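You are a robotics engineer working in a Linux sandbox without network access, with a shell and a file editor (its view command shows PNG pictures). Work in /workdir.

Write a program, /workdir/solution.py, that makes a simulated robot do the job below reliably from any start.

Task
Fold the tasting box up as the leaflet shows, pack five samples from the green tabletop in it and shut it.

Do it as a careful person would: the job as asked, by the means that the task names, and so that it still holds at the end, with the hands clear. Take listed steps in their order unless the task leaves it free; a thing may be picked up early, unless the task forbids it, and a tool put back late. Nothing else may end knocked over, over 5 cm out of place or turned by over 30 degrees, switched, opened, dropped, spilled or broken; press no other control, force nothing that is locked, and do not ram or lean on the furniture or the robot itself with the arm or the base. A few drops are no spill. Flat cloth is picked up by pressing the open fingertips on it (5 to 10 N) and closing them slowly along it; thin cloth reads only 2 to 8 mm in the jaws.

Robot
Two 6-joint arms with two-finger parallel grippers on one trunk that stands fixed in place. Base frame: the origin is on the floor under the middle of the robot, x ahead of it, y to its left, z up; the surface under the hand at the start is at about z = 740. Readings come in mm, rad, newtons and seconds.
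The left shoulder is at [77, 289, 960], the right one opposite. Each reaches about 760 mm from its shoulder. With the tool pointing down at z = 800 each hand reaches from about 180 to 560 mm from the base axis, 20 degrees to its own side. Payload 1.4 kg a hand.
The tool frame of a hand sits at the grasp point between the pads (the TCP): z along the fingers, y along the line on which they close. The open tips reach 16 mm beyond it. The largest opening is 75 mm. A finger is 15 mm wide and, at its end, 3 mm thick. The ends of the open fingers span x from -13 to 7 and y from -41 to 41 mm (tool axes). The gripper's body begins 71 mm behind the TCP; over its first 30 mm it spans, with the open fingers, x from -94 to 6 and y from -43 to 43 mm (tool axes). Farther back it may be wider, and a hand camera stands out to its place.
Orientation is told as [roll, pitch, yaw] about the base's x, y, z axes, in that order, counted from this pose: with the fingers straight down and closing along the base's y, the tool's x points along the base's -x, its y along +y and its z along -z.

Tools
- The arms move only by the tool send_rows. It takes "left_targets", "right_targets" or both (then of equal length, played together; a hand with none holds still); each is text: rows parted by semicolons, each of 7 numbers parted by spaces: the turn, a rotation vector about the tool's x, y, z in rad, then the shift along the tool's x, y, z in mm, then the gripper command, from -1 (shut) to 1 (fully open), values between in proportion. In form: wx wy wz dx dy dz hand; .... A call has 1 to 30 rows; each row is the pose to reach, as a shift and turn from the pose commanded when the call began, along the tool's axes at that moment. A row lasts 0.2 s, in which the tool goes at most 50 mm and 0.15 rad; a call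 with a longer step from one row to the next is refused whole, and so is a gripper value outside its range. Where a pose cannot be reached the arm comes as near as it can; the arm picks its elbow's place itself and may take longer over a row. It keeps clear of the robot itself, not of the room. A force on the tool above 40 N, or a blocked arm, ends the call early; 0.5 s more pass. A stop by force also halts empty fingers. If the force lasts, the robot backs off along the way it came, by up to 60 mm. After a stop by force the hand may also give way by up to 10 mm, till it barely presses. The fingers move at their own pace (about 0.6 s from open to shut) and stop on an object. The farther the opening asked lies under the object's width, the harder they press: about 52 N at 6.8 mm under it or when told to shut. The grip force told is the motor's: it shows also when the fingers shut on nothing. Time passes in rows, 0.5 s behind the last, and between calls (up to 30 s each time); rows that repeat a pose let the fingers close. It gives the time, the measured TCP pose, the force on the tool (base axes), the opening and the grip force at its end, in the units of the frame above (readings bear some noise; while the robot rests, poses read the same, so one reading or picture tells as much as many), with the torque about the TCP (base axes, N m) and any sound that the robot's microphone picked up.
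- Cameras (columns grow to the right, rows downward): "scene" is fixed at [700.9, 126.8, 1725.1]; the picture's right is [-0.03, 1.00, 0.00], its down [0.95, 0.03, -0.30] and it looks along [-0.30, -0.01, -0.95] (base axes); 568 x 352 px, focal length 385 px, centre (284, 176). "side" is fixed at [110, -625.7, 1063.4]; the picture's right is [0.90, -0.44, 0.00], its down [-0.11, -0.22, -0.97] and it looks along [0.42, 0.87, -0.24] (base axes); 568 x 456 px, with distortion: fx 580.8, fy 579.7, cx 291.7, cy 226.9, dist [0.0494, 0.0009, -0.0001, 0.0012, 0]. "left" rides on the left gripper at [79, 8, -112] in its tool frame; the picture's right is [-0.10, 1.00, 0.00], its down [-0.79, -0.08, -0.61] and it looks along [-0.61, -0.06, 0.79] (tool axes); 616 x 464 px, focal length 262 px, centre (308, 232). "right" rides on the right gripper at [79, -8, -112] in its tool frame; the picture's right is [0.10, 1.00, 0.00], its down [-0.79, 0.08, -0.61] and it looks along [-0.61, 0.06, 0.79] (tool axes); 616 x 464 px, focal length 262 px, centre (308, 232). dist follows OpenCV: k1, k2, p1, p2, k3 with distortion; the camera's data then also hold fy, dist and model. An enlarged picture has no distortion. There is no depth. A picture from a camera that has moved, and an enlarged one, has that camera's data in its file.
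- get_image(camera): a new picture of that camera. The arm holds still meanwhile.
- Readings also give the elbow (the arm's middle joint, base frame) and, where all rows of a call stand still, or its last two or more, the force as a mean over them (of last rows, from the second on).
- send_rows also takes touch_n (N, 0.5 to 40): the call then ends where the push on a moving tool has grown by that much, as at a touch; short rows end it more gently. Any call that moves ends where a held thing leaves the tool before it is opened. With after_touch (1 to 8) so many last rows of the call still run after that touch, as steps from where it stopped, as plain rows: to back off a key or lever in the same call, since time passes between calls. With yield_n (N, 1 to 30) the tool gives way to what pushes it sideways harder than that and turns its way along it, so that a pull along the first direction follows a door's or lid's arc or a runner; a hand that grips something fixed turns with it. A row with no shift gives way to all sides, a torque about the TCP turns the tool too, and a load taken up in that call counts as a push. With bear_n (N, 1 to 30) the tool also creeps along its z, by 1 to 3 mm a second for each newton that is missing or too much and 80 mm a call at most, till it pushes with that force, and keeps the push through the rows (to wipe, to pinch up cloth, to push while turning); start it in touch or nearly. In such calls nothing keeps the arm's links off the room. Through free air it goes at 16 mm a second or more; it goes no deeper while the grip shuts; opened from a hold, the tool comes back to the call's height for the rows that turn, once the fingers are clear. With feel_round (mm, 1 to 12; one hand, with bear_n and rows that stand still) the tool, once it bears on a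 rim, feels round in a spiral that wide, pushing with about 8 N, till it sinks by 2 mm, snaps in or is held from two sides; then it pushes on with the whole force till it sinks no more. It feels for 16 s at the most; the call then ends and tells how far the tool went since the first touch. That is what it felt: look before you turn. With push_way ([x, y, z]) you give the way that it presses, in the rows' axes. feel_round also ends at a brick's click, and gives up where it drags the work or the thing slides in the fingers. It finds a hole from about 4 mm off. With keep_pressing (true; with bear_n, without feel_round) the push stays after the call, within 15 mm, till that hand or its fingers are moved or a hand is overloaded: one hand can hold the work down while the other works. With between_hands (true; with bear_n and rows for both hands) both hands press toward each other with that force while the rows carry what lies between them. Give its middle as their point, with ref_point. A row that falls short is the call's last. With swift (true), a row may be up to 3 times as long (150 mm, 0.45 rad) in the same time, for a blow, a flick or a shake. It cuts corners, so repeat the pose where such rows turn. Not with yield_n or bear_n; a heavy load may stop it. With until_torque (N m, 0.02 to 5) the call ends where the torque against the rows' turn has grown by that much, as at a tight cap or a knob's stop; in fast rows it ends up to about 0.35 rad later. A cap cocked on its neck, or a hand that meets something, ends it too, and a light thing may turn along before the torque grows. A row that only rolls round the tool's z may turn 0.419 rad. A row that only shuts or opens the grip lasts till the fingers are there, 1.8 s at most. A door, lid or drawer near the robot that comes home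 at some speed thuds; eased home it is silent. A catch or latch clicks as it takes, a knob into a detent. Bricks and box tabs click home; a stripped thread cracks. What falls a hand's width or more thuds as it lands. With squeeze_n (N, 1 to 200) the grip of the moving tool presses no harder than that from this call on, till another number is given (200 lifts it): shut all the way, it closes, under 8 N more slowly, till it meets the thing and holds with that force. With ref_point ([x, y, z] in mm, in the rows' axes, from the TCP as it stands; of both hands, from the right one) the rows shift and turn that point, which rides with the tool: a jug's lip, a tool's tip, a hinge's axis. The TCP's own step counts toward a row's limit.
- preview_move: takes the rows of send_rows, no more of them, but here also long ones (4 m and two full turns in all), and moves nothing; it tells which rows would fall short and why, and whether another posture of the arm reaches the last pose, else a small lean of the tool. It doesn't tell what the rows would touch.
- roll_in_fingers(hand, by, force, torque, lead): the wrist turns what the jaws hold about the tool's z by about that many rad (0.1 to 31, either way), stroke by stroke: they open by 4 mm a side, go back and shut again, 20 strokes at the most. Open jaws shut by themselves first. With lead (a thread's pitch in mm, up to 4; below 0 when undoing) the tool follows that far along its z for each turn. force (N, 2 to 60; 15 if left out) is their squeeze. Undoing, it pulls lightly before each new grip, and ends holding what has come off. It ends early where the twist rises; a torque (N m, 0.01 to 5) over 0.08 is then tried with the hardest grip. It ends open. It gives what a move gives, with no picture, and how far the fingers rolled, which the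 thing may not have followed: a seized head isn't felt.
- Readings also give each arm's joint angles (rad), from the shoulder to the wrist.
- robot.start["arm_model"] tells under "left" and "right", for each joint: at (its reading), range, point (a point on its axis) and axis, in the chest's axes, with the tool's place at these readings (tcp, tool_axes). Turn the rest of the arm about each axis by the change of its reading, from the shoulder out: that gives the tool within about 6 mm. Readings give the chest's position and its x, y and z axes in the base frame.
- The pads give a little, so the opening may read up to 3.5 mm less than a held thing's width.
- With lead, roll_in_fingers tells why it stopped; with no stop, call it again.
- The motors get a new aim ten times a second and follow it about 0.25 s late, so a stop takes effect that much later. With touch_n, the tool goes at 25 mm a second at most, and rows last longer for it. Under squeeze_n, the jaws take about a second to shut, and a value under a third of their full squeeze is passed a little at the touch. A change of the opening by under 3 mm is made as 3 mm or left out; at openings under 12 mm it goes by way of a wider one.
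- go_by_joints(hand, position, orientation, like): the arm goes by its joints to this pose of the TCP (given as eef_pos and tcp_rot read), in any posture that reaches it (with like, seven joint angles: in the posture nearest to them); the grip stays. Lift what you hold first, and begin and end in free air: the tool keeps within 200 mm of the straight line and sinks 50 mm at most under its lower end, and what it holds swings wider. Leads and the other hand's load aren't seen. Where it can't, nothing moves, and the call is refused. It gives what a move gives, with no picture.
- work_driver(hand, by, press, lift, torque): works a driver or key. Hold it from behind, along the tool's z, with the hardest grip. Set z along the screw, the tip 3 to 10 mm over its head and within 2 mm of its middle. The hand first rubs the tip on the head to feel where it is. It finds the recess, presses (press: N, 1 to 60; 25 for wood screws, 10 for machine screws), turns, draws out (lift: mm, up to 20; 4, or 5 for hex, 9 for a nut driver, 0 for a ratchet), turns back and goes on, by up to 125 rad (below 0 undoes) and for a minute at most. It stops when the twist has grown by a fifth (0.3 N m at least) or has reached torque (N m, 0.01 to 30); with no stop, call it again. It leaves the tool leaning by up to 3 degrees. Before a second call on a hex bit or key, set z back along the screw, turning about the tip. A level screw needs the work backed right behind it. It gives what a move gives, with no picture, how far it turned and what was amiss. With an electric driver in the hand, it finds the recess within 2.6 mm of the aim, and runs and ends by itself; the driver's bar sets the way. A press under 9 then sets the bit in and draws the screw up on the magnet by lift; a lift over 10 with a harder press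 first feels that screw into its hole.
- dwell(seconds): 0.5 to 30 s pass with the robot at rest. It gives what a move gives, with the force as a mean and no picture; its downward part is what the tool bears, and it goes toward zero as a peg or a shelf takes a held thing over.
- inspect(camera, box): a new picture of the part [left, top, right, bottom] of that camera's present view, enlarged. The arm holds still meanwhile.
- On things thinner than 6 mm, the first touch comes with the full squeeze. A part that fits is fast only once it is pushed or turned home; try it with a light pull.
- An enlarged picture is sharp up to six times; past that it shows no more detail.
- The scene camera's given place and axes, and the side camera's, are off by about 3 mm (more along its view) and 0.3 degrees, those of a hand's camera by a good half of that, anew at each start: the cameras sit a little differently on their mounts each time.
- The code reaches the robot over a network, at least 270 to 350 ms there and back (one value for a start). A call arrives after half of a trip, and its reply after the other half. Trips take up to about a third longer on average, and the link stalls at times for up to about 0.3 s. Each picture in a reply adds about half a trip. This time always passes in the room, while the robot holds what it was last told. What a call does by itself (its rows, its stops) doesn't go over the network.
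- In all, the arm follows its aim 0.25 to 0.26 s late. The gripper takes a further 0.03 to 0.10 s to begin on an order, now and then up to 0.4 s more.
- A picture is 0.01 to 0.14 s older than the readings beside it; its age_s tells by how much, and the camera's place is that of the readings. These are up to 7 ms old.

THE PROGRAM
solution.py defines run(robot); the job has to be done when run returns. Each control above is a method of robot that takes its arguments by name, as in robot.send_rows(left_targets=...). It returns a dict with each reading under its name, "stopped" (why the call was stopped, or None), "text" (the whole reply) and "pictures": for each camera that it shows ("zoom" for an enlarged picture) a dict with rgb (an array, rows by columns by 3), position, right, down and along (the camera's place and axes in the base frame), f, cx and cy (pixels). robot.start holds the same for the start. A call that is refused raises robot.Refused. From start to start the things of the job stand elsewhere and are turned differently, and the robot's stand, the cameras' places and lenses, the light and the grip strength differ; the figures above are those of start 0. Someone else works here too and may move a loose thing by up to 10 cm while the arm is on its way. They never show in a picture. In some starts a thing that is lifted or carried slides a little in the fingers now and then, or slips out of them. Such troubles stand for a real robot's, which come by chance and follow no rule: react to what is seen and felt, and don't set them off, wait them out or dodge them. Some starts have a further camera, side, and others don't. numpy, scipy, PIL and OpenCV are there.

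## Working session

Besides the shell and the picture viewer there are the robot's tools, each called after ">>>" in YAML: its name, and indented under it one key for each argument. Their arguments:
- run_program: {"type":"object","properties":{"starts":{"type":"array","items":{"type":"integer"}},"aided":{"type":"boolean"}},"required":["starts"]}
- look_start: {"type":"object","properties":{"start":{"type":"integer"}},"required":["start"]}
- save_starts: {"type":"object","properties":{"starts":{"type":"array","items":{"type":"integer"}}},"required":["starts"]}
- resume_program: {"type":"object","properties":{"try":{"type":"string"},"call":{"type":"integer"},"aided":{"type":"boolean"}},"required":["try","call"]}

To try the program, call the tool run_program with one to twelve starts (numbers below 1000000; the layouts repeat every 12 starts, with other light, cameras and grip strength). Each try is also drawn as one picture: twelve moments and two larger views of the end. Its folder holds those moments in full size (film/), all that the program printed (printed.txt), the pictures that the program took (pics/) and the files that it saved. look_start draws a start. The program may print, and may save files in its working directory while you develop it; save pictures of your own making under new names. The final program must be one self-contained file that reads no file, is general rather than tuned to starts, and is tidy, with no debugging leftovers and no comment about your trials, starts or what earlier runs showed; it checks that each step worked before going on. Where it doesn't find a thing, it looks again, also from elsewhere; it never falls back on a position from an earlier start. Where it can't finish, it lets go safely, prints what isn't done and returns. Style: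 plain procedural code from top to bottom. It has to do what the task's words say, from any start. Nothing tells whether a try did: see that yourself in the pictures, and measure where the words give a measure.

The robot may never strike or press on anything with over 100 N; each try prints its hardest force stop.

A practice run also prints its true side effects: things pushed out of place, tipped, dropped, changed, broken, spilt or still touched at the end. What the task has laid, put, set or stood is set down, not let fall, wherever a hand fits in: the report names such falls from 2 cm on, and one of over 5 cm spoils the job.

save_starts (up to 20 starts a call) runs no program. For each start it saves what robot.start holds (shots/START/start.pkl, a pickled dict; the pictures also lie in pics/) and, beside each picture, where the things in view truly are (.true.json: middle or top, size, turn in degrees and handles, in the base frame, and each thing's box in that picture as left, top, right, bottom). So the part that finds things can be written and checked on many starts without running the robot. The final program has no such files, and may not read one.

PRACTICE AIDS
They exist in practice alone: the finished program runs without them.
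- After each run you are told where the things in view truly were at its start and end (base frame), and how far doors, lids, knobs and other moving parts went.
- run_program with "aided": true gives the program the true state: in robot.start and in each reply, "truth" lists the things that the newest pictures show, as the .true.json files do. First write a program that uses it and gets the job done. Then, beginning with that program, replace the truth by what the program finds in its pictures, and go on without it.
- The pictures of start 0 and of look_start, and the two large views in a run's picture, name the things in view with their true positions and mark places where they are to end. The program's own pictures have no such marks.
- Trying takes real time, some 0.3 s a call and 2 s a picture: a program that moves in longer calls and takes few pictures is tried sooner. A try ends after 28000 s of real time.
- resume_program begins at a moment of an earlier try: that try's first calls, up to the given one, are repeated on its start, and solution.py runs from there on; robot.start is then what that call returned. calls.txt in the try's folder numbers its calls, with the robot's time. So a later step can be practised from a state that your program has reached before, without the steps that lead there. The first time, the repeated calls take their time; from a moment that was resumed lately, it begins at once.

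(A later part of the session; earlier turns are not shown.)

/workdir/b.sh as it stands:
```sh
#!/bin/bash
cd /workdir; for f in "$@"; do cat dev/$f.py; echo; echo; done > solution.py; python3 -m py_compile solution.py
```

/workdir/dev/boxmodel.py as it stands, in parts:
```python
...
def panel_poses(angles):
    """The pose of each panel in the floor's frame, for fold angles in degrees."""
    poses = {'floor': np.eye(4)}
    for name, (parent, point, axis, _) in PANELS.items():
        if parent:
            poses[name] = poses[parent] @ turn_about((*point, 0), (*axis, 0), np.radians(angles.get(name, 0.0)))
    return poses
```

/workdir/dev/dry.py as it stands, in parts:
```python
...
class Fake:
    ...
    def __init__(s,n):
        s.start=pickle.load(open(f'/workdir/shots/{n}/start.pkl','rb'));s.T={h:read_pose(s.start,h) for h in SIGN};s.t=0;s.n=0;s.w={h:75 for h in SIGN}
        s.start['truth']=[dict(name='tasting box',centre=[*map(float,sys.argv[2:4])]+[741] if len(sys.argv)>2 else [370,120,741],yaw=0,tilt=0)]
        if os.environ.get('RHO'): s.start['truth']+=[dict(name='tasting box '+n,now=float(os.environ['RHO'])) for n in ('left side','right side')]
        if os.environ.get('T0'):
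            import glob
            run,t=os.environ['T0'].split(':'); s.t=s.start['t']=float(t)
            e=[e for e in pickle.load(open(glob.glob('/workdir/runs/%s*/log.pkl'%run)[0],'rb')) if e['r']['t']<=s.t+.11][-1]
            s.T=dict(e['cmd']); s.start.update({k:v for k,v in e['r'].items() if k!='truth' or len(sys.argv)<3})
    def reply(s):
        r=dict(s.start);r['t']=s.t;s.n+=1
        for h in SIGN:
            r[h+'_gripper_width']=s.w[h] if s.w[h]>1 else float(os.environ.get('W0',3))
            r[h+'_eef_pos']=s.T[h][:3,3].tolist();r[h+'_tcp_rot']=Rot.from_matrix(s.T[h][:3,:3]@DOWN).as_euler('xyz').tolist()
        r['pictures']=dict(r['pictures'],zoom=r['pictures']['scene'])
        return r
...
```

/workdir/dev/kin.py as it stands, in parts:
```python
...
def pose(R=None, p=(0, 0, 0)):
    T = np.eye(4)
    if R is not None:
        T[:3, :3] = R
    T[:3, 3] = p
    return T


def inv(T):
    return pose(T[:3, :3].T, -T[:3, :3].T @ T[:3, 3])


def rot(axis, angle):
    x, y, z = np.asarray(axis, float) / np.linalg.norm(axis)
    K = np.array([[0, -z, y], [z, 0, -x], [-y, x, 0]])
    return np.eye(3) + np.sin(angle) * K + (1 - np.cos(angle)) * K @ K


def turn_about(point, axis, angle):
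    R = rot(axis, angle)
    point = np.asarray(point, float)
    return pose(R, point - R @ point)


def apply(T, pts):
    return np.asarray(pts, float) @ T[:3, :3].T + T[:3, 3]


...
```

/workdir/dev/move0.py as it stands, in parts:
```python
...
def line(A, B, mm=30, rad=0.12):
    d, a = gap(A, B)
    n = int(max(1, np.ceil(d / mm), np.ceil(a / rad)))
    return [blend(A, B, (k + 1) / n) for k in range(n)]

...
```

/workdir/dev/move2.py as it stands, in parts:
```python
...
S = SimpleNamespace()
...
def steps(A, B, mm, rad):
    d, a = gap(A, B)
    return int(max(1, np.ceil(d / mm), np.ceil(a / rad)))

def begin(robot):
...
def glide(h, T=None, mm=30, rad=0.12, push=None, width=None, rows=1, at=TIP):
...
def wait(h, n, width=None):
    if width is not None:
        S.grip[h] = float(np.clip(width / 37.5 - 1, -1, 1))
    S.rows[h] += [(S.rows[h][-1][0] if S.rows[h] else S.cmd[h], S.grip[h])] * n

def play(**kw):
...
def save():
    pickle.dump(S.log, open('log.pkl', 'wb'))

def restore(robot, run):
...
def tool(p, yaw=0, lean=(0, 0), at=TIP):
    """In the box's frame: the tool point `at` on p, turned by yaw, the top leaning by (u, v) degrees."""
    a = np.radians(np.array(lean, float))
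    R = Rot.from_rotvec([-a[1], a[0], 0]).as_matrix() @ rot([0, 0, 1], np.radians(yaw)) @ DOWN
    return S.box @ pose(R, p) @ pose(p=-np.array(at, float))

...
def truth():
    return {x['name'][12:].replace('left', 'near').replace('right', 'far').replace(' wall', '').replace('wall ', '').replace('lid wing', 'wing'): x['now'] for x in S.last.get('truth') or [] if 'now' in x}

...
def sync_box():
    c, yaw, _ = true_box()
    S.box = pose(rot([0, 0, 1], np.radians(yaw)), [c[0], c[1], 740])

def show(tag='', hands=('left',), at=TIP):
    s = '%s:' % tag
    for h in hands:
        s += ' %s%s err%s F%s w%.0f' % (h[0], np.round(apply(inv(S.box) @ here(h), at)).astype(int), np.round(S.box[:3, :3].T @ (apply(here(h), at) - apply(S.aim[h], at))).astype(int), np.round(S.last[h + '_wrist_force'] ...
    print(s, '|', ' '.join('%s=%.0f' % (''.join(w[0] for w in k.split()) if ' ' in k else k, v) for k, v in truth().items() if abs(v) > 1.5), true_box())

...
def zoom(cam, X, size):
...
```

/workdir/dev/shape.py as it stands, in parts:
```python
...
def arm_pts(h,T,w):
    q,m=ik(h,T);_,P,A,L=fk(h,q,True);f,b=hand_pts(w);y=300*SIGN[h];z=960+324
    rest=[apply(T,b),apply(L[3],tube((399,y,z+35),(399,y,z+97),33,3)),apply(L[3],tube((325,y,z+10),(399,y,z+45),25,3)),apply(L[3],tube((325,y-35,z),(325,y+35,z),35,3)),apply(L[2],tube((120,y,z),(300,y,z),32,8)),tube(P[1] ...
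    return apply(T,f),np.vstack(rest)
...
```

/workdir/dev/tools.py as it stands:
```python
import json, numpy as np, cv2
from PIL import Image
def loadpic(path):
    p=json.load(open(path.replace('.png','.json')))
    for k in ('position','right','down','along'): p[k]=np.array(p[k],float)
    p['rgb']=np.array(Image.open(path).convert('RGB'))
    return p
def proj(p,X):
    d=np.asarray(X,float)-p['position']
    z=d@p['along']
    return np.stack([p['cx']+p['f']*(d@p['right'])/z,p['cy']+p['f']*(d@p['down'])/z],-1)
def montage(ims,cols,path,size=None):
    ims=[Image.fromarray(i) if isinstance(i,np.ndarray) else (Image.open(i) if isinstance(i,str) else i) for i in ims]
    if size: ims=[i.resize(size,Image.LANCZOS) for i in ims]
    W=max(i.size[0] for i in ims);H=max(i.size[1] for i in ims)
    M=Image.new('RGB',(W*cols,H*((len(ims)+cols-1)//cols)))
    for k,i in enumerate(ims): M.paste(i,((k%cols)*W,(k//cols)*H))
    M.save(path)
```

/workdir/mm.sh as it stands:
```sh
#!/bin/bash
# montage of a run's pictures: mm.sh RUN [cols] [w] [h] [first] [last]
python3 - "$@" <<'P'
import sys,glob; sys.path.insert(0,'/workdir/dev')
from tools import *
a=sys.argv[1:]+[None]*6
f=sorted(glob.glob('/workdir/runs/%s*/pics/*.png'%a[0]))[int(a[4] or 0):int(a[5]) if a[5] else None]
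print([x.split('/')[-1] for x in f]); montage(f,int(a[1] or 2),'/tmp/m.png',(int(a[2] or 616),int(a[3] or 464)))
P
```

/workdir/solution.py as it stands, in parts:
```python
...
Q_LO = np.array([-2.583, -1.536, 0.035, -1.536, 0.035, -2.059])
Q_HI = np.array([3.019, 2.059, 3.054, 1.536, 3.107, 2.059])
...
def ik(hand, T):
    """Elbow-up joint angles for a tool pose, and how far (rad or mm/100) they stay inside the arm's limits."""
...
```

```bash
cd /workdir
cat > dev/fold2.py <<'E'
def frame(name, box=None, **ang):
    return (S.box if box is None else box) @ pose(p=[0, 0, 1.5]) @ panel_poses({k.replace('_', ' '): v for k, v in ang.items()})[name]

def grip(p, along, wedge):
    z = np.array(along, float) / np.linalg.norm(along)
    x = -np.array(wedge, float); x -= z * (x @ z); x /= np.linalg.norm(x)
    return pose(np.column_stack([x, np.cross(z, x), z]), p)

def tilted(t):
    return S.box @ turn_about([0, -78, 0], [1, 0, 0], np.radians(t))

def both(TL, TR, mm=20, rad=0.1, **kw):
    n = max(steps(S.aim[L], TL, mm, rad), steps(S.aim[R], TR, mm, rad))
    k = max(len(S.rows[L]), len(S.rows[R]))
    for h in (L, R): wait(h, k - len(S.rows[h]))
    glide(L, TL, 99, 1, rows=n, **kw); glide(R, TR, 99, 1, rows=n)

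def hook(G, edge, tilt, back, w, off=0, lift=0, share=1 / 3):
    """open jaws, rear pad on the edge point of the raised lid"""
    F = frame('back', tilted(tilt), back=back)
    T = turn_about(apply(F, edge), F[:3, 0], np.radians((90 - tilt - back) * (1 - share))) @ F @ G
    n = T[:3, 1] * np.sign(T[:3, 1] @ F[:3, 2])
    return pose(p=n * (w / 2 - 1.5 - off) + [0, 0, lift]) @ T

def wing(s, tilt, back, H, top=152, dwell=8):
    name = ('near' if s < 0 else 'far') + ' wing'
    G = grip([s * 120, 243, 0], [-s * np.sin(0.35), -np.cos(0.35), 0], [s, 0, 0]); E = [s * 120, 253, 0]
    w = 60
    glide(L, hook(G, E, tilt, back, w, 22, 60), 40, 0.14, width=w); glide(L, hook(G, E, tilt, back, w, 22), 15); glide(L, hook(G, E, tilt, back, w), 8); wait(L, 1); play(); show('hook')
    for f in np.linspace(0, 1, 9)[1:]:
        t, b = tilt * max(0, 1 - 1.6 * f), (tilt + back) + (90 - tilt - back) * f
        both(hook(G, E, t, b - t, w), tilted(t) @ H)
    wait(L, 2); play(); show('upright', (L, R))
    at = lambda a: frame(name, back=90, **{name: a}) @ G
    glide(L, at(0), rows=4, width=0); wait(L, 3); play(squeeze_n=200); show('pinched N=%.0f' % S.last['left_grasp_force'])
    for a in np.linspace(0, top, 13)[1:]: glide(L, at(a), rad=0.12)
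    wait(L, 3); play(); show('rolled', (L, R)); zoom('side', [0, 60, 110], 420)
    S.robot.dwell(seconds=dwell)
    for a in np.linspace(top, 88, 6)[1:]: glide(L, at(a), rad=0.14)
    wait(L, 1); wait(L, 3, 30); glide(L, pose(p=[0, 0, 60]) @ S.aim[L] @ pose(p=[0, 0, -30]), 20); wait(L, 3); play(); show('left')
E
cat > dev/exp_c.py <<'E'
def run(robot):
    begin(robot); restore(robot, '035'); sync_box()
    try:
        H = inv(S.box) @ tool([10, -73, 14], 0, (-15, 0))
        glide(R, pose(p=[0, 0, 55]) @ S.box @ H, 15, width=34); glide(R, S.box @ H, 10); wait(R, 1); wait(R, 4, 0); play(squeeze_n=200); show('held', (R,))
        glide(R, pose(p=[0, 0, 2]) @ S.box @ H)
        S.box = pose(rot([0, 0, 1], np.radians(22)), [440, 85, 740])
        glide(R, pose(p=[0, 0, 2]) @ S.box @ H, 10, 0.05); glide(R, S.box @ H); wait(R, 2); play(); show('moved', (R,))
        for t in (10, 20, 30): glide(R, tilted(t) @ H, 10, 0.06)
        wait(R, 2); play(); show('tilted', (R,))
        wing(1, 30, 0, H)
        wing(-1, 0, truth().get('back', 45), H)
        zoom('side', [0, 60, 110], 420)
    finally:
        save()
E
./b.sh kin boxmodel move2 fold1 fold2 exp_c; tail -2 runs/035_start0/calls.txt; T0=035:356 python3 dev/dry.py 0 | grep -v '|'
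```

```text
134 352.4 s send_rows
135 355.9 s send_rows
restored at 355.9 355.9Traceback (most recent call last):
  File "/workdir/dev/dry.py", line 46, in <module>
    f=Fake(int(sys.argv[1]));solution.run(f);print('time',f.t,'calls',f.n)
                             ~~~~~~~~~~~~^^^
  File "/workdir/solution.py", line 494, in run
    wing(1, 30, 0, H)
    ~~~~^^^^^^^^^^^^^
  File "/workdir/solution.py", line 470, in wing
    glide(L, hook(G, E, tilt, back, w, 22, 60), 40, 0.14, width=w); glide(L, hook(G, E, tilt, back, w, 22), 15); glide(L, hook(G, E, tilt, back, w), 8); wait(L, 1); play(); show('hook')
    ~~~~~^^^^^^^^^^^^^^^^^^^^^^^^^^^^^^^^^^^^^^^^^^^^^^^^^^^^^^^^^
  File "/workdir/solution.py", line 212, in glide
    assert m > 0, (h, q, m)
           ^^^^^
AssertionError: ('left', array([-0.07283484,  0.67311906,  1.15078949,  1.53702247,  1.24792587,
       -0.51159501]), np.float64(-0.001022465254467253))
```

```bash
cd /workdir && cat > /tmp/t1.py <<'E'
import sys; sys.path.insert(0,'/workdir')
from solution import *
def marg(h,T):
    q,m=ik(h,T); j=np.argmin(np.minimum(q-Q_LO,Q_HI-q)); return '%4.0f(j%d)'%(np.degrees(m),j+1)
for box in ((440,85,22),(440,85,10),(410,100,22),(400,60,30)):
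  S.box=pose(rot([0,0,1],np.radians(box[2])),[box[0],box[1],740])
  for lean in (0,0.2,0.35):
    for s in (1,-1):
        name = ('near' if s < 0 else 'far') + ' wing'
        G = grip([s * 120, 243, 0], [-s * np.sin(lean), -np.cos(lean), 0], [s, 0, 0]); E = [s * 120, 253, 0]
        print(box,lean,s,'hook30',marg('left',hook(G,E,30,0,60,22,60)),marg('left',hook(G,E,30,0,60)),'hook45',marg('left',hook(G,E,0,45,60,22,50,0)),marg('left',hook(G,E,0,45,60,0,0,0)),'roll',*[marg('left',frame(name,back=90,**{name:a})@G) for a in (0,45,90,125,155)], 'x',apply(frame(name,back=90)@G,[-94,0,-71]).round())
E
python3 /tmp/t1.py
```

```text
(440, 85, 22) 0 1 hook30   10(j4)   22(j4) hook45   12(j4)   20(j4) roll   -9(j4)  -11(j4)   -2(j4)   12(j4)    8(j6) x [610. 236. 979.]
(440, 85, 22) 0 -1 hook30  -22(j6)  -15(j6) hook45   -8(j6)   -5(j6) roll    6(j6)   26(j4)   23(j4)   22(j4)   23(j4) x [213.  76. 979.]
(440, 85, 22) 0.2 1 hook30  -18(j4)    1(j4) hook45  -14(j4)   -2(j4) roll  -24(j4)  -34(j4)  -15(j4)    9(j4)   12(j6) x [621. 241. 959.]
(440, 85, 22) 0.2 -1 hook30   -9(j6)   -4(j6) hook45    0(j6)    3(j6) roll   12(j6)   22(j4)   10(j4)    7(j4)   10(j4) x [202.  71. 959.]
(440, 85, 22) 0.35 1 hook30  -28(j4)  -21(j4) hook45  -24(j4)  -19(j4) roll  -38(j4)  -49(j4)  -23(j4)    6(j4)   14(j6) x [627. 243. 942.]
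(440, 85, 22) 0.35 -1 hook30    0(j6)    4(j6) hook45    7(j6)    9(j6) roll   16(j6)   18(j4)    0(j4)   -5(j4)   -1(j4) x [196.  69. 942.]
(440, 85, 10) 0 1 hook30  -13(j4)    1(j4) hook45   -9(j4)    3(j4) roll  -21(j4)  -22(j4)   -9(j4)    9(j4)   -5(j6) x [637. 197. 979.]
(440, 85, 10) 0 -1 hook30  -54(j6)  -47(j6) hook45  -36(j6)  -31(j6) roll  -13(j6)   28(j4)   25(j4)   23(j4)   23(j4) x [216. 123. 979.]
(440, 85, 10) 0.2 1 hook30  -31(j4)  -21(j4) hook45  -26(j4)  -20(j4) roll  -42(j4)  -44(j4)  -16(j4)   11(j4)   -1(j6) x [650. 200. 959.]
(440, 85, 10) 0.2 -1 hook30  -47(j6)  -39(j6) hook45  -32(j6)  -26(j6) roll   -8(j6)   27(j4)   14(j4)    8(j4)    8(j4) x [204. 121. 959.]
(440, 85, 10) 0.35 1 hook30  -46(j4)  -38(j4) hook45  -41(j4)  -37(j4) roll  -57(j4)  -59(j4)  -25(j4)   12(j4)    0(j6) x [656. 201. 942.]
(440, 85, 10) 0.35 -1 hook30  -41(j6)  -33(j6) hook45  -29(j6)  -22(j6) roll   -4(j6)   26(j4)    7(j4)   -3(j4)   -3(j4) x [198. 120. 942.]
(410, 100, 22) 0 1 hook30   13(j4)   25(j4) hook45   17(j4)   26(j4) roll    6(j4)    2(j4)   11(j4)   18(j4)    7(j6) x [580. 251. 979.]
(410, 100, 22) 0 -1 hook30  -25(j6)  -16(j6) hook45   -7(j6)   -3(j6) roll    8(j6)   28(j4)   26(j4)   25(j4)   26(j4) x [183.  91. 979.]
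(410, 100, 22) 0.2 1 hook30   -6(j4)    7(j4) hook45   -1(j4)    9(j4) roll  -18(j4)  -18(j4)   -5(j4)   16(j4)   12(j6) x [591. 256. 959.]
(410, 100, 22) 0.2 -1 hook30   -9(j6)   -2(j6) hook45    4(j6)    7(j6) roll   15(j6)   24(j4)   14(j4)   12(j4)   14(j4) x [172.  86. 959.]
(410, 100, 22) 0.35 1 hook30  -30(j4)   -9(j4) hook45  -19(j4)   -8(j4) roll  -23(j4)  -31(j4)  -21(j4)   14(j4)   14(j6) x [597. 258. 942.]
(410, 100, 22) 0.35 -1 hook30    5(j6)   10(j6) hook45   13(j6)   15(j6) roll   20(j6)   20(j4)    6(j4)    2(j4)    5(j4) x [166.  84. 942.]
(400, 60, 30) 0 1 hook30   24(j4)   36(j4) hook45   23(j4)   32(j4) roll   13(j4)    7(j4)   11(j4)   18(j4)   22(j6) x [547. 233. 979.]
(400, 60, 30) 0 -1 hook30   23(j6)   24(j6) hook45   25(j6)   25(j6) roll   26(j6)   26(j4)   23(j4)   23(j4)   25(j4) x [176.  19. 979.]
(400, 60, 30) 0.2 1 hook30   10(j4)   21(j4) hook45   10(j4)   19(j4) roll   -3(j4)  -19(j4)   -8(j4)   12(j4)   26(j4) x [558. 239. 959.]
(400, 60, 30) 0.2 -1 hook30   27(j4)   25(j3) hook45   29(j4)   33(j3) roll   30(j4)   17(j4)    9(j4)    9(j4)   15(j4) x [166.  13. 959.]
(400, 60, 30) 0.35 1 hook30   -1(j4)   10(j4) hook45    0(j4)    8(j4) roll  -22(j4)  -25(j4)  -23(j4)    6(j4)   27(j4) x [563. 243. 942.]
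(400, 60, 30) 0.35 -1 hook30   27(j4)   25(j3) hook45   29(j4)   33(j3) roll   31(j4)   11(j4)   -2(j4)   -2(j4)    7(j4) x [160.  10. 942.]
```

```bash
cd /workdir && sed -i 's/def wing(s, tilt, back, H, top=152, dwell=8):/def wing(s, tilt, back, H, psi=0.0, top=152, dwell=8):/; s/\[-s \* np.sin(0.35), -np.cos(0.35), 0\]/[-s * np.sin(psi), -np.cos(psi), 0]/' dev/fold2.py && sed -i 's/np.radians(22)), \[440, 85, 740\]/np.radians(30)), [398, 68, 740]/; s/wing(-1, 0, truth().get(.back., 45), H)/wing(-1, 0, truth().get("back", 45), H, 0.2)/' dev/exp_c.py && ./b.sh kin boxmodel move2 fold1 fold2 exp_c; T0=035:356 python3 dev/dry.py 0 | grep -v '|'
```

```text
restored at 355.9 355.9
!!! call 6 hands 1 body height 81Traceback (most recent call last):
  File "/workdir/dev/dry.py", line 46, in <module>
    f=Fake(int(sys.argv[1]));solution.run(f);print('time',f.t,'calls',f.n)
                             ~~~~~~~~~~~~^^^
  File "/workdir/solution.py", line 494, in run
    wing(1, 30, 0, H)
    ~~~~^^^^^^^^^^^^^
  File "/workdir/solution.py", line 481, in wing
    wait(L, 1); wait(L, 3, 30); glide(L, pose(p=[0, 0, 60]) @ S.aim[L] @ pose(p=[0, 0, -30]), 20); wait(L, 3); play(); show('left')
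                                ~~~~~^^^^^^^^^^^^^^^^^^^^^^^^^^^^^^^^^^^^^^^^^^^^^^^^^^^^^^^^^^^^
  File "/workdir/solution.py", line 212, in glide
    assert m > 0, (h, q, m)
           ^^^^^
AssertionError: ('left', array([ 0.41588978,  0.82079615,  0.73435455,  1.59701669,  1.57712609,
       -0.63725604]), np.float64(-0.06101669084100281))
```

```bash
cd /workdir && cat dev/shape.py; python3 -c "
import sys; sys.path.insert(0,'dev')
from tools import *
montage(['start0/pics/000_side.png','runs/035_start0/film/'+sorted(__import__('os').listdir('runs/035_start0/film'))[-1]],2,'/tmp/m.png',(800,640))"; ls runs/035_start0/film
```

```text
# point clouds of the hand and arm for offline clearance checks
import numpy as np
from scipy.spatial import cKDTree
from kin import *
def hexa(c8, n=5):
    g=np.linspace(0,1,n); P=[]
    for a in g:
        for b in g:
            for c in g:
                if min(a,b,c)==0 or max(a,b,c)==1:
                    w=np.array([(a if i&4 else 1-a)*(b if i&2 else 1-b)*(c if i&1 else 1-c) for i in range(8)]); P.append(w@c8)
    return np.array(P)
def boxpts(lo,hi,n=5): return hexa(np.array([[(hi if i&4 else lo)[0],(hi if i&2 else lo)[1],(hi if i&1 else lo)[2]] for i in range(8)],float),n)
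def tube(a,b,r,n=6):
    a,b=np.array(a,float),np.array(b,float);d=(b-a)/np.linalg.norm(b-a);e=np.cross(d,[.3,.5,.8]);e/=np.linalg.norm(e);f=np.cross(d,e)
    return np.array([a+(b-a)*s+r*(np.cos(t)*e+np.sin(t)*f) for s in np.linspace(0,1,n) for t in np.arange(10)*np.pi/5]+[a,b])
FING=hexa(np.array([[x,y,z] for (xs,ys,z) in (((-13,7),(0,3),16),((-94,6),(0,23),-49)) for x in xs for y in ys],float),7)
CARR=boxpts((-94,0,-65),(6,25,-49),5)
BODY=np.vstack([boxpts((-94,-43,-78),(6,43,-62),7),boxpts((-94,-20,-101),(-70,20,-78),3),tube((-44,0,-78),(-44,0,-175),30),tube((-14,0,-112),(70,0,-112),7,4),boxpts((64,-22,-128),(94,22,-96),3)])
def hand_pts(w):
    f=np.vstack([FING,CARR])+[0,w/2,0]
    return np.vstack([f,f*[1,-1,1]]),BODY
def arm_pts(h,T,w):
    q,m=ik(h,T);_,P,A,L=fk(h,q,True);f,b=hand_pts(w);y=300*SIGN[h];z=960+324
    rest=[apply(T,b),apply(L[3],tube((399,y,z+35),(399,y,z+97),33,3)),apply(L[3],tube((325,y,z+10),(399,y,z+45),25,3)),apply(L[3],tube((325,y-35,z),(325,y+35,z),35,3)),apply(L[2],tube((120,y,z),(300,y,z),32,8)),tube(P[1],P[2],40,8)]
    return apply(T,f),np.vstack(rest)
def clearance(T,w):
    A={h:arm_pts(h,T[h],w[h]) for h in SIGN}
    d=cKDTree(np.vstack(A['left'])).query(np.vstack(A['right']))[0].min()
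    return d,{h:A[h][1][:,2].min()-740 for h in SIGN},{h:A[h][0][:,2].min()-740 for h in SIGN}
00_334s.png
01_334s.png
02_334s.png
03_352s.png
04_352s.png
05_352s.png
06_352s.png
07_352s.png
08_352s.png
09_356s.png
10_356s.png
11_356s.png
```

View /workdir/runs/035_start0/film.png

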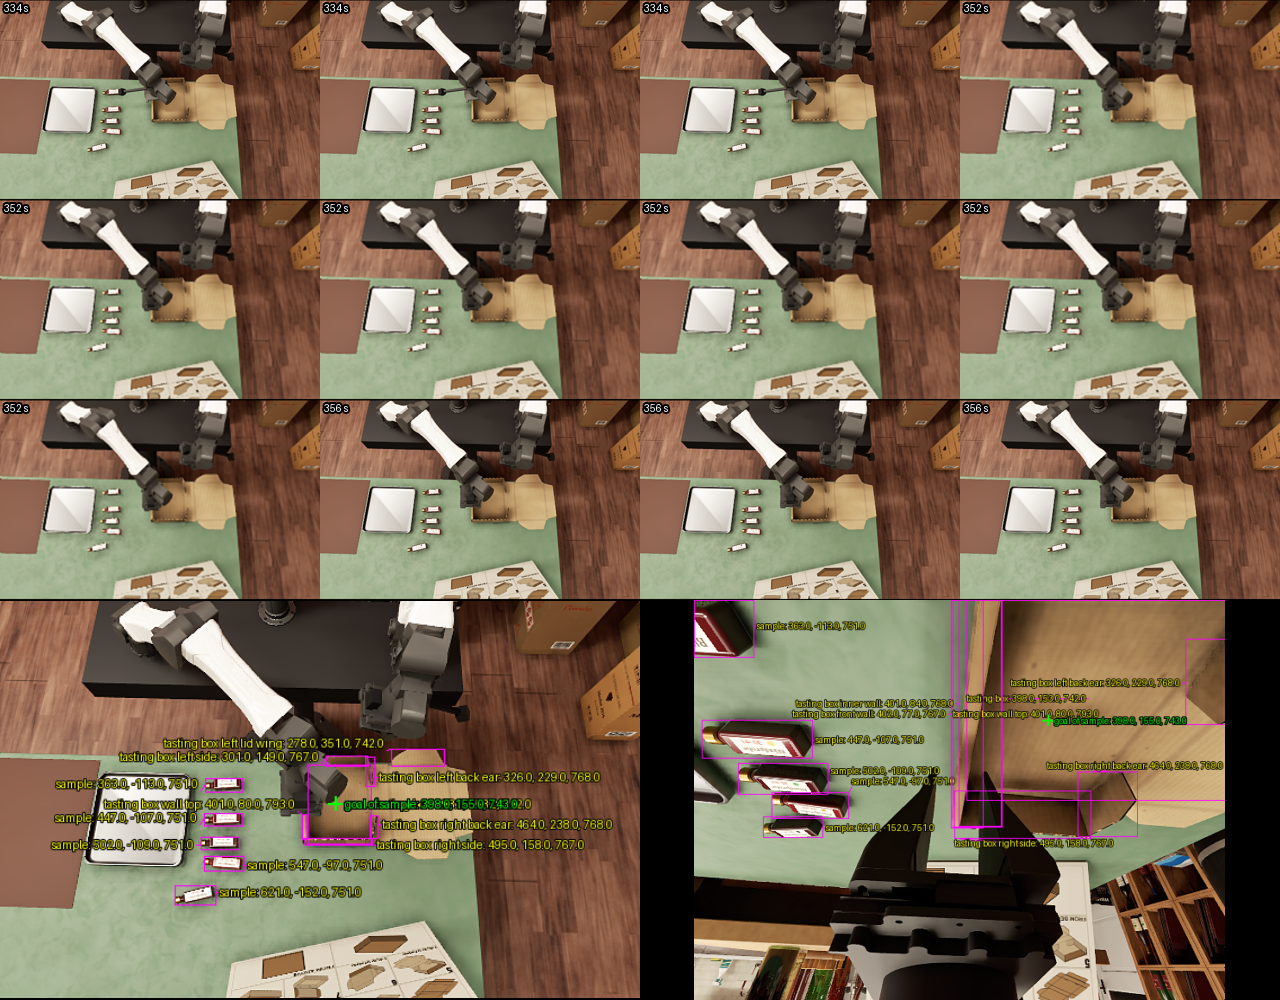

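```bash
cd /workdir && cat > /tmp/t2.py <<'E'
import sys,itertools; sys.path.insert(0,'/workdir'); sys.path.insert(0,'/workdir/dev')
from solution import *
import shape
from scipy.spatial import cKDTree
res={}
for x,y,yaw in itertools.product((400,440,480),(60,110,160),(15,30,45,60)):
  S.box=pose(rot([0,0,1],np.radians(yaw)),[x,y,740])
  for s in (1,-1):
    name = ('near' if s < 0 else 'far') + ' wing'; best=(-99,)
    holds=[(u,l,tool([u,-73,14],0,(l,0))) for u in (-50,0,50) for l in (-35,-15,10)]
    holds=[(u,l,cKDTree(np.vstack(shape.arm_pts('right',T,9)))) for u,l,T in holds if ik('right',T)[1]>0.1]
    for beta,psi in itertools.product((45,60,75,90),(0.3,)):
        G = grip([s * 120, 243, 0], [-s * np.sin(psi), -np.cos(psi), 0], [s, 0, 0])
        Ts=[frame(name,back=beta,**{name:a})@G for a in (0,40,80,120,155)]
        m=np.degrees(min(ik('left',T)[1] for T in Ts+[Ts[2]@pose(p=[0,0,-40]),Ts[0]@pose(p=[0,0,-40])]))
        if m<0: continue
        P=np.vstack([np.vstack(shape.arm_pts('left',T,3))[:-82] for T in Ts])
        slab=np.maximum(P[:,0]-135,P[:,2]-900).min()
        for u,l,t in holds:
            d=t.query(P)[0].min()
            best=max(best,(round(min(m/10,d/25,slab/25),1),round(m),round(d),round(slab),beta,psi,u,l))
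    res[x,y,yaw,s]=best
  if min(res[x,y,yaw,1][0],res[x,y,yaw,-1][0])>0.3: print(x,y,yaw,res[x,y,yaw,1],res[x,y,yaw,-1])
E
time python3 /tmp/t2.py | sed 's/np.float64//g'
```

```text
400 60 30 ((1.4), 14, 119, 131, 60, 0.3, -50, -35) ((0.5), 16, 24, 13, 75, 0.3, -50, -35)
400 60 45 ((2.9), 29, 136, 107, 60, 0.3, -50, -35) ((0.5), 13, 13, 14, 75, 0.3, -50, -35)
400 110 30 ((0.7), 7, 114, 131, 60, 0.3, -50, -35) ((0.5), 19, 24, 13, 75, 0.3, 0, -35)
400 110 45 ((2.4), 24, 132, 107, 60, 0.3, -50, -35) ((0.6), 16, 22, 14, 75, 0.3, -50, -35)
400 160 45 ((1.7), 17, 127, 107, 60, 0.3, -50, -35) ((0.6), 18, 30, 14, 75, 0.3, -50, -35)
440 60 30 ((1.1), 11, 173, 124, 45, 0.3, -50, -35) ((0.9), 15, 28, 23, 75, 0.3, -50, -35)
440 60 45 ((2.7), 27, 136, 131, 60, 0.3, -50, -35) ((0.6), 11, 14, 24, 75, 0.3, -50, -35)
440 110 45 ((2.2), 22, 136, 131, 60, 0.3, -50, -35) ((0.8), 15, 21, 24, 75, 0.3, -50, -35)
440 160 45 ((1.4), 14, 131, 131, 60, 0.3, -50, -35) ((1.0), 17, 25, 24, 75, 0.3, -50, -35)
480 60 30 ((0.8), 8, 176, 139, 45, 0.3, -50, -35) ((1.3), 19, 93, 33, 60, 0.3, -50, -35)
480 60 45 ((2.5), 25, 180, 120, 45, 0.3, -50, -35) ((1.0), 34, 77, 25, 60, 0.3, -50, -35)
480 60 60 ((3.0), 30, 136, 143, 60, 0.3, -50, -35) ((1.5), 30, 44, 38, 60, 0.3, -50, -35)
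480 110 45 ((2.2), 22, 180, 120, 45, 0.3, -50, -35) ((1.0), 25, 83, 25, 60, 0.3, -50, -35)
480 110 60 ((2.9), 29, 136, 143, 60, 0.3, -50, -35) ((1.5), 33, 58, 38, 60, 0.3, -50, -35)
480 160 45 ((1.2), 12, 180, 120, 45, 0.3, -50, -35) ((1.0), 17, 94, 25, 60, 0.3, -50, -35)
480 160 60 ((2.8), 28, 136, 143, 60, 0.3, -50, -35) ((1.5), 34, 66, 38, 60, 0.3, -50, -35)
real	0m7.118s
user	0m7.244s
sys	0m0.039s
```

```bash
cd /workdir && cat > /tmp/top.py <<'E'
import sys,pickle; sys.path.insert(0,'/workdir/dev')
from tools import *
ims=[]
for n in range(12):
    p=pickle.load(open(f'/workdir/shots/{n}/start.pkl','rb'))['pictures']['scene']
    for k in ('position','right','down','along'): p[k]=np.array(p[k],float)
    xs=np.arange(100,900,2.);ys=np.arange(-400,600,2.)
    X=np.stack([*np.meshgrid(xs,ys,indexing='ij'),np.full((len(xs),len(ys)),740.)],-1)
    uv=proj(p,X).astype(np.float32)
    im=cv2.remap(np.array(p['rgb']),uv[...,0],uv[...,1],cv2.INTER_CUBIC)
    for x in range(100,900,100): cv2.line(im,(0,(x-100)//2),(499,(x-100)//2),(255,255,255) if x!=400 else (255,0,0),1); cv2.putText(im,str(x),(0,(x-100)//2+10),0,.35,(255,255,0))
    for y in range(-400,600,100): cv2.line(im,((y+400)//2,0),((y+400)//2,399),(255,255,255) if y else (255,0,0),1)
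    cv2.putText(im,str(n),(470,20),0,.6,(0,255,255),2)
    ims.append(im)
montage(ims,4,'/tmp/m.png')
E
python3 /tmp/top.py
```

```text
(no output)
```

View /tmp/m.png

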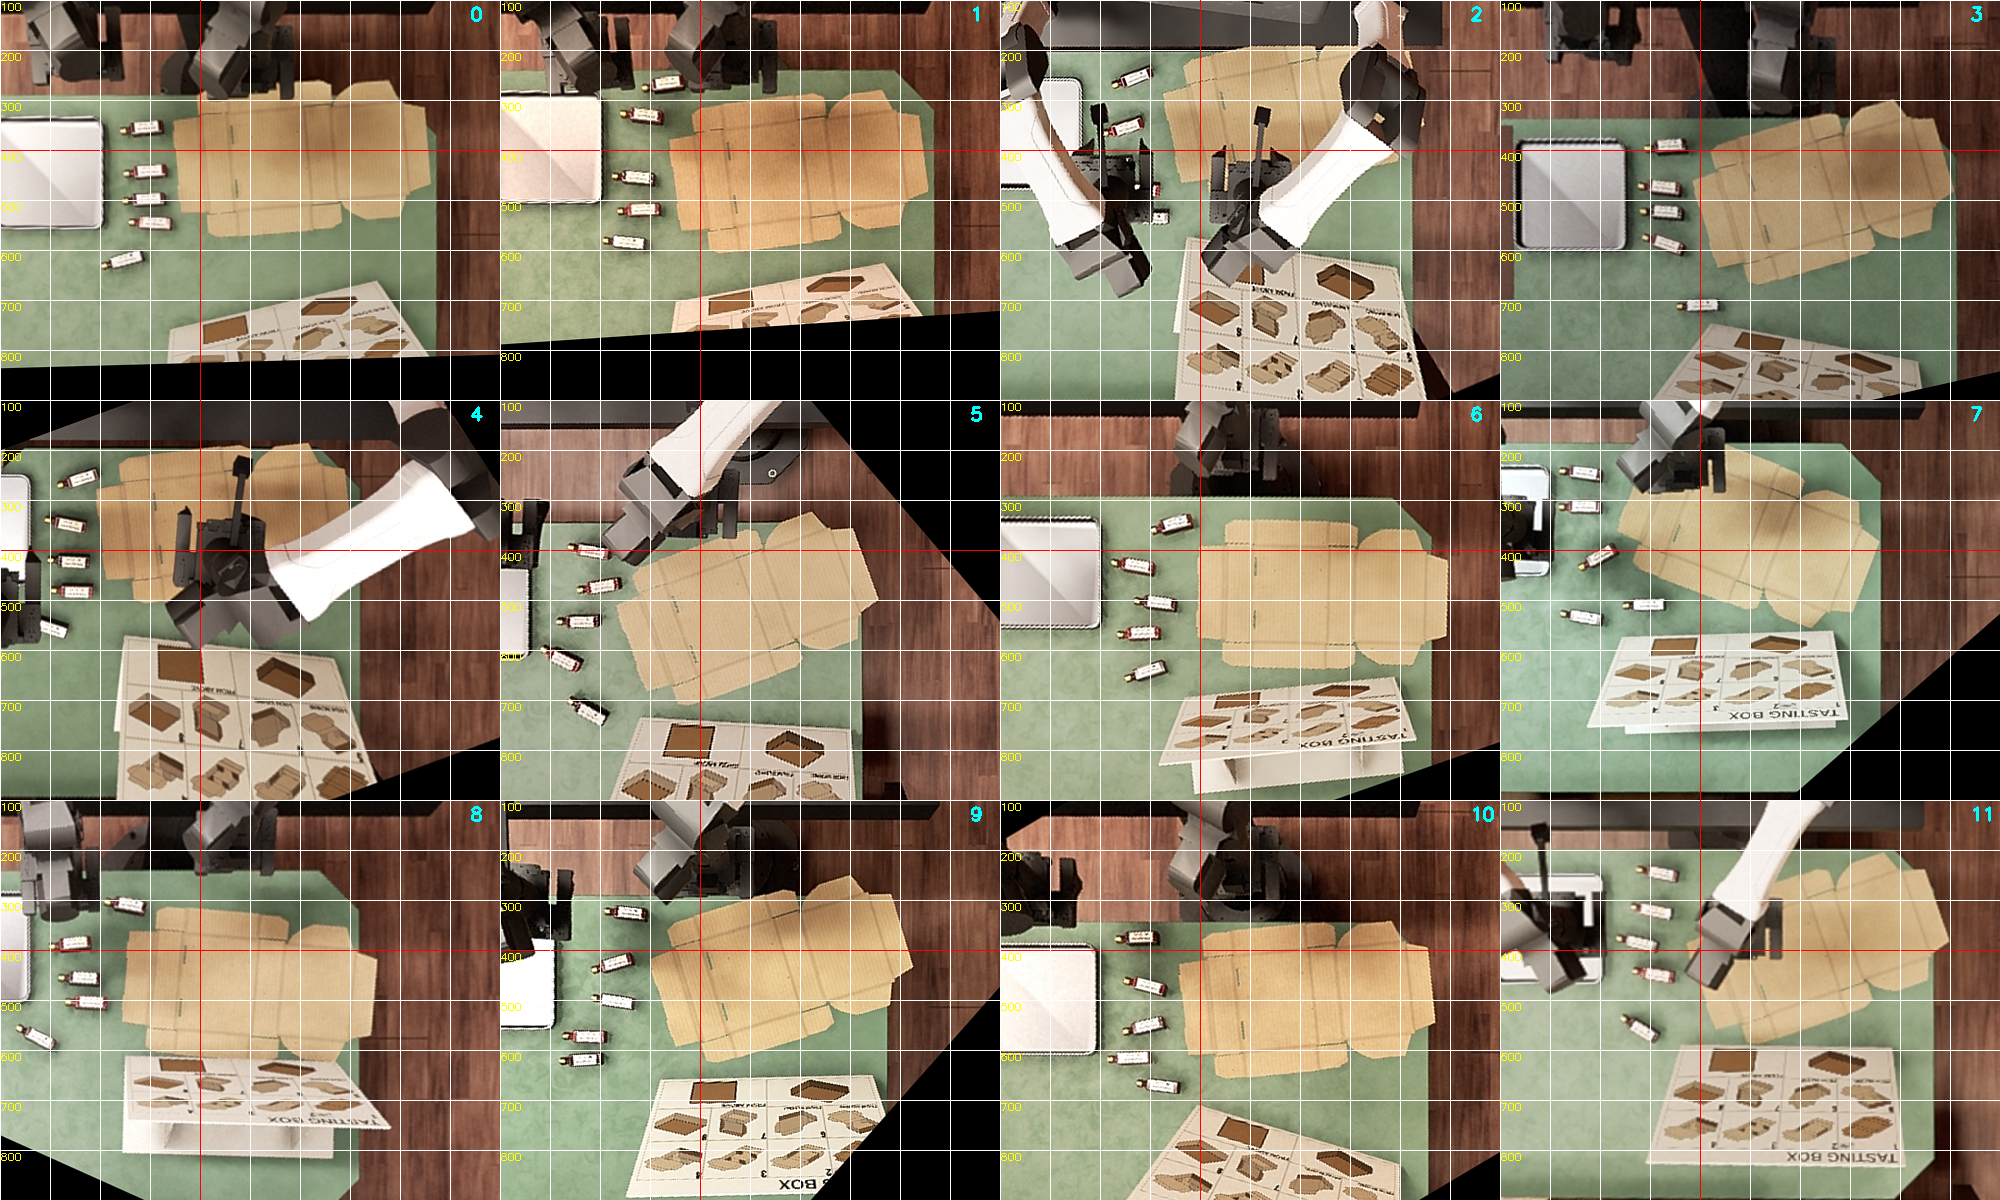

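```bash
cd /workdir
cat > dev/fold2.py <<'E'
def frame(name, box=None, **ang):
    return (S.box if box is None else box) @ pose(p=[0, 0, 1.5]) @ panel_poses({k.replace('_', ' '): v for k, v in ang.items()})[name]

def grip(p, along, wedge):
    z = np.array(along, float) / np.linalg.norm(along)
    x = -np.array(wedge, float); x -= z * (x @ z); x /= np.linalg.norm(x)
    return pose(np.column_stack([x, np.cross(z, x), z]), p)

def tilted(t):
    return S.box @ turn_about([0, -78, 0], [1, 0, 0], np.radians(t))

def both(TL, TR, mm=20, rad=0.1, **kw):
    n = max(steps(S.aim[L], TL, mm, rad), steps(S.aim[R], TR, mm, rad))
    k = max(len(S.rows[L]), len(S.rows[R]))
    for h in (L, R): wait(h, k - len(S.rows[h]))
    glide(L, TL, 99, 1, rows=n, **kw); glide(R, TR, 99, 1, rows=n)

def hook(tilt, back, lean, w=60, off=0, lift=0):
    """open jaws, rear pad on the flap's edge"""
    F = frame('back', tilted(tilt), back=back)
    T = turn_about(apply(F, [0, 312, 0]), F[:3, 0], np.radians(90 - tilt - back - lean)) @ F @ grip([0, 306, 0], [0, -1, 0], [1, 0, 0])
    n = T[:3, 1] * np.sign(T[:3, 1] @ F[:3, 2])
    return pose(p=n * (w / 2 - 1.5 - off) + [0, 0, lift]) @ T

def back_wall(H, tilt=30):
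    for t in np.linspace(0, tilt, 4)[1:]: glide(R, tilted(t) @ H, 10, 0.06)
    wait(R, 1); play(); show('tilted', (R,))
    glide(L, hook(tilt, 0, 20, off=25, lift=70), 40, 0.14, width=60); glide(L, hook(tilt, 0, 20, off=25), 15); glide(L, hook(tilt, 0, 20), 8); wait(L, 1); play(); show('hook')
    for f in np.linspace(0, 1, 9)[1:]:
        t, b = tilt * max(0, 1 - 1.6 * f), tilt + (94 - tilt) * f
        both(hook(t, b - t, 20), tilted(t) @ H)
    wait(L, 10); play(); show('upright', (L, R))
    for b in (85, 75, 65, 55, 45): glide(L, hook(0, b, 20), 25)
    glide(L, hook(0, 45, 20, off=20), 15); glide(L, hook(0, 45, 20, off=20, lift=70), 25); play(); show('left')

def wing(s, rest, back=60, psi=0.3, top=152, dwell=8):
    name = ('near' if s < 0 else 'far') + ' wing'
    G = grip([s * 120, 243, 0], [-s * np.sin(psi), -np.cos(psi), 0], [s, 0, 0])
    at = lambda a, b=back: frame(name, back=b, **{name: a}) @ G
    T = at(0, rest)
    glide(L, pose(p=[0, 0, 50]) @ T @ pose(p=[0, 0, -50]), 40, 0.14, width=60); glide(L, T @ pose(p=[0, 0, -50]), 20); glide(L, T, 12); wait(L, 1); wait(L, 4, 0); play(squeeze_n=200); show('pinched N=%.0f' % S.last['left_grasp_force'])
    glide(L, at(0), 12)
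    for a in np.linspace(0, top, 13)[1:]: glide(L, at(a), rad=0.12)
    wait(L, 3); play(); show('rolled', (L, R)); zoom('side', [0, 60, 110], 420)
    S.robot.dwell(seconds=dwell)
    for a in np.linspace(top, 88, 6)[1:]: glide(L, at(a), rad=0.14)
    glide(L, at(88, rest), 12)
    wait(L, 1); wait(L, 3, 30); glide(L, S.aim[L] @ pose(p=[0, 0, -50]), 20); glide(L, pose(p=[0, 0, 50]) @ S.aim[L], 25); wait(L, 2); play(); show('left')
E
cat > dev/exp_c.py <<'E'
def run(robot):
    begin(robot); restore(robot, '035'); sync_box()
    try:
        H = inv(S.box) @ tool([-40, -73, 14], 0, (-30, 0))
        glide(R, pose(p=[0, 0, 55]) @ S.box @ H, 15, width=34); glide(R, S.box @ H, 10); wait(R, 1); wait(R, 4, 0); play(squeeze_n=200); show('held', (R,))
        glide(R, pose(p=[0, 0, 2]) @ S.box @ H)
        S.box = pose(rot([0, 0, 1], np.radians(45)), [475, 110, 740])
        glide(R, pose(p=[0, 0, 2]) @ S.box @ H, 10, 0.05); glide(R, S.box @ H); wait(R, 2); play(); show('moved', (R,))
        back_wall(H)
        wing(1, truth().get('back', 45))
        wing(-1, truth().get('back', 45))
        zoom('side', [0, 60, 110], 420)
    finally:
        save()
E
./b.sh kin boxmodel move2 fold1 fold2 exp_c; T0=035:356 python3 dev/dry.py 0 | grep -v '|'
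```

```text
restored at 355.9 355.9
!!! call 0 hands 17 body height 54
!!! call 1 hands 24 body height 55
time 421.3000000000001 calls 19
```

```bash
cd /workdir && sed -i 's/        H = inv(S.box) @ tool(\[-40/        glide(L, pose(p=[0, 90, 40]) @ S.aim[L], 30); play()\n&/' dev/exp_c.py && ./b.sh kin boxmodel move2 fold1 fold2 exp_c; T0=035:356 python3 dev/dry.py 0 | grep -v '|'
```

```text
restored at 355.9 355.9
time 422.9500000000001 calls 20
```

>>> resume_program:
  try: "035_start0"
  call: 135
  aided: true

```text
start 0: the program crashed; ended at 386 s after 7 calls; force stops 0; side effects: tasting box front is still touched; tasting box inner is still touched; picture: runs/036_start0/film.png
truly, at the start (base frame, mm): tasting box middle [419.0, 137.0, 741.0], turned 5.0 degrees; sample middle [547.0, -97.0, 751.0], turned -93.0 degrees; tasting box inside top [418.0, 139.0, 743.0], turned 5.0 degrees; sample middle [363.0, -113.0, 751.0], turned -84.0 degrees; sample middle [502.0, -109.0, 751.0], turned -87.0 degrees; sample middle [447.0, -107.0, 751.0], turned -86.0 degrees; sample middle [621.0, -152.0, 751.0], turned -75.0 degrees; tasting box left side middle [297.0, 127.0, 741.0], turned to -0.0 degrees (shut 90.0, open 0.0); tasting box left front ear middle [306.0, 24.0, 741.0], turned to -0.0 degrees (shut 90.0, open 0.0); tasting box left back ear middle [288.0, 228.0, 741.0], turned to 0.0 degrees (shut 90.0, open 0.0); tasting box front wall middle [427.0, 35.0, 741.0], turned to -0.0 degrees (shut 90.0, open 0.0); tasting box wall top middle [430.0, 6.0, 741.0], turned to 0.0 degrees (shut 90.0, open 0.0); tasting box back wall middle [410.0, 239.0, 741.0], turned to 0.0 degrees (shut 90.0, open 0.0); tasting box inner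 wall middle [432.0, -22.0, 741.0], turned to 0.0 degrees (shut 90.0, open 0.0); tasting box left lid wing middle [291.0, 329.0, 741.0], turned to 0.0 degrees (shut 90.0, open 0.0); tasting box right side middle [540.0, 147.0, 741.0], turned to -0.0 degrees (shut 90.0, open 0.0)
truly, at the end (base frame, mm): tasting box middle [477.0, 109.0, 742.0], turned 45.0 degrees; sample middle [547.0, -97.0, 751.0], turned -93.0 degrees; tasting box inside top [476.0, 110.0, 744.0], turned 45.0 degrees; sample middle [363.0, -113.0, 751.0], turned -84.0 degrees; sample middle [502.0, -109.0, 751.0], turned -87.0 degrees; sample middle [447.0, -107.0, 751.0], turned -86.0 degrees; sample middle [621.0, -152.0, 751.0], turned -75.0 degrees; tasting box left front ear middle [481.0, 9.0, 768.0], turned to 89.6 degrees (shut 90.0, open 0.0); tasting box front wall middle [531.0, 54.0, 768.0], turned to 89.8 degrees (shut 90.0, open 0.0); tasting box inner wall middle [526.0, 59.0, 769.0], turned to 96.8 degrees (shut 90.0, open 0.0); tasting box wall top middle [528.0, 56.0, 793.0], turned to 83.8 degrees (shut 90.0, open 0.0); tasting box left side middle [408.0, 40.0, 768.0], turned to 88.9 degrees (shut 90.0, open 0.0); tasting box left back ear middle [372.0, 116.0, 769.0], turned to 78.6 degrees (shut 90.0, open 0.0); tasting box right side middle [546.0, 177.0, 768.0], turned to 88.9 degrees (shut 90.0, open 0.0); tasting box back wall middle [405.0, 181.0, 742.0], turned to -1.5 degrees (shut 90.0, open 0.0); tasting box right back ear middle [469.0, 215.0, 769.0], turned to 74.0 degrees (shut 90.0, open 0.0)
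truly, parts that move: tasting box left side turns from 90 (shut) to 0 (open) degrees: -0 at the start, -0 to 89 on the way, 88.9 at the end; tasting box left front ear turns from 90 (shut) to 0 (open) degrees: -0 at the start, -0 to 89.6 on the way, 89.6 at the end; tasting box left back ear turns from 90 (shut) to 0 (open) degrees: 0 at the start, 0 to 79.1 on the way, 78.6 at the end; tasting box front wall turns from 90 (shut) to 0 (open) degrees: -0 at the start, -0 to 89.9 on the way, 89.8 at the end; tasting box wall top turns from 90 (shut) to 0 (open) degrees: 0 at the start, 0 to 83.8 on the way, 83.8 at the end; tasting box back wall turns from 90 (shut) to 0 (open) degrees: 0 at the start, -2.1 to 0.3 on the way, -1.5 at the end; tasting box inner wall turns from 90 (shut) to 0 (open) degrees: 0 at the start, 0 to 109.3 on the way, 96.8 at the end; tasting box left lid wing turns from 90 (shut) to 0 (open) degrees: 0 at the start, 0 to 0.2 on the way, 0.2 at the end
restored at 355.9 355.9
held: r[-44 -73  12] err[-4  0 -2] F[1 3 5] w8 | nfe=90 front=90 inner=97 top=84 ns=89 nbe=79 fs=89 ([398.0, 150.0, 742.0], 3.0, 0)
moved: r[-38 -72  14] err[2 1 0] F[-10  -6   1] w8 | nfe=90 front=90 inner=97 top=84 ns=89 nbe=79 fs=89 fbe=74 ([480.0, 111.0, 744.0], 45.0, 1)
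tilted: r[-40 -85  13] err[ 0 -5 -1] F[-12  -4   2] w8 | nfe=90 front=90 inner=97 top=84 ns=89 nbe=79 fs=89 ([490.0, 99.0, 778.0], 44.0, 28)
hook: l[ -1 230 183] err[-4  5 -2] F[-7  2 -2] w60 | nfe=90 front=90 inner=97 top=84 ns=89 nbe=79 ([490.0, 98.0, 779.0], 44.0, 29)
upright: l[  4  28 226] err[1 2 0] F[-6  2 -2] w60 r[-42 -72  13] err[-2  1 -1] F[ 8  6 -2] w8 | nfe=90 front=90 inner=97 top=84 ns=89 nbe=79 fs=89 back=-2 fbe=74 ([477.0, 109.0, 743.0], 45.0, 1)
left: l[  7 225 225] err[ 4 -2  5] F[-1 -2 -4] w60 | nfe=90 front=90 inner=97 top=84 ns=89 nbe=79 fs=89 fbe=74 ([477.0, 109.0, 742.0], 45.0, 0)
Traceback (most recent call last):
  File "solution.py", line 502, in run
    wing(1, truth().get('back', 45))
    ~~~~^^^^^^^^^^^^^^^^^^^^^^^^^^^^
  File "solution.py", line 482, in wing
    glide(L, pose(p=[0, 0, 50]) @ T @ pose(p=[0, 0, -50]), 40, 0.14, width=60); glide(L, T @ pose(p=[0, 0, -50]), 20); glide(L, T, 12); wait(L, 1); wait(L, 4, 0); play(squeeze_n=200); show('pinched N=%.0f' % S.last['left_grasp_force'])
    ~~~~~^^^^^^^^^^^^^^^^^^^^^^^^^^^^^^^^^^^^^^^^^^^^^^^^^^^^^^^^^^^^^^^^^^^^^
  File "solution.py", line 212, in glide
    assert m > 0, (h, q, m)
           ^^^^^
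AssertionError: ('left', array([-0.7968564 ,  1.26131813,  1.4056813 ,  1.68469828,  0.32498082,
       -1.23055453]), np.float64(-0.14869828231046833))
```

```bash
cd /workdir && python3 - <<'E'
s=open('dev/fold2.py').read()
s=s.replace("grip([0, 306, 0]","grip([0, 294, 0]").replace("hook(tilt, 0, 20","hook(tilt, -5, 20").replace("tilt + (94 - tilt) * f","tilt - 5 + (99 - tilt) * f")
s=s.replace("wait(L, 1); play(); show('hook')","wait(L, 1); play(); show('hook'); zoom('scene', [0, 200, 150], 420)")
open('dev/fold2.py','w').write(s)
E
cat > dev/exp_c.py <<'E'
def run(robot):
    begin(robot); restore(robot, '036')
    try:
        H = inv(S.box) @ tool([-40, -73, 14], 0, (-30, 0))
        back_wall(H)
        print(truth())
        b = truth().get('back', 42)
        if b > 20:
            wing(1, b)
            wing(-1, b)
        zoom('side', [0, 60, 110], 420)
    finally:
        save()
E
./b.sh kin boxmodel move2 fold1 fold2 exp_c; tail -8 runs/036_start0/calls.txt; T0=036:370 python3 dev/dry.py 0 475 110 | grep -v '|'
```

```text
135 355.9 s send_rows
136 357.6 s send_rows
137 361.9 s send_rows
138 366.6 s send_rows
139 369.5 s send_rows
140 376.0 s send_rows
141 382.2 s send_rows
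142 386.1 s send_rows
restored at 369.5 369.5
{}
time 428.6000000000001 calls 18
```

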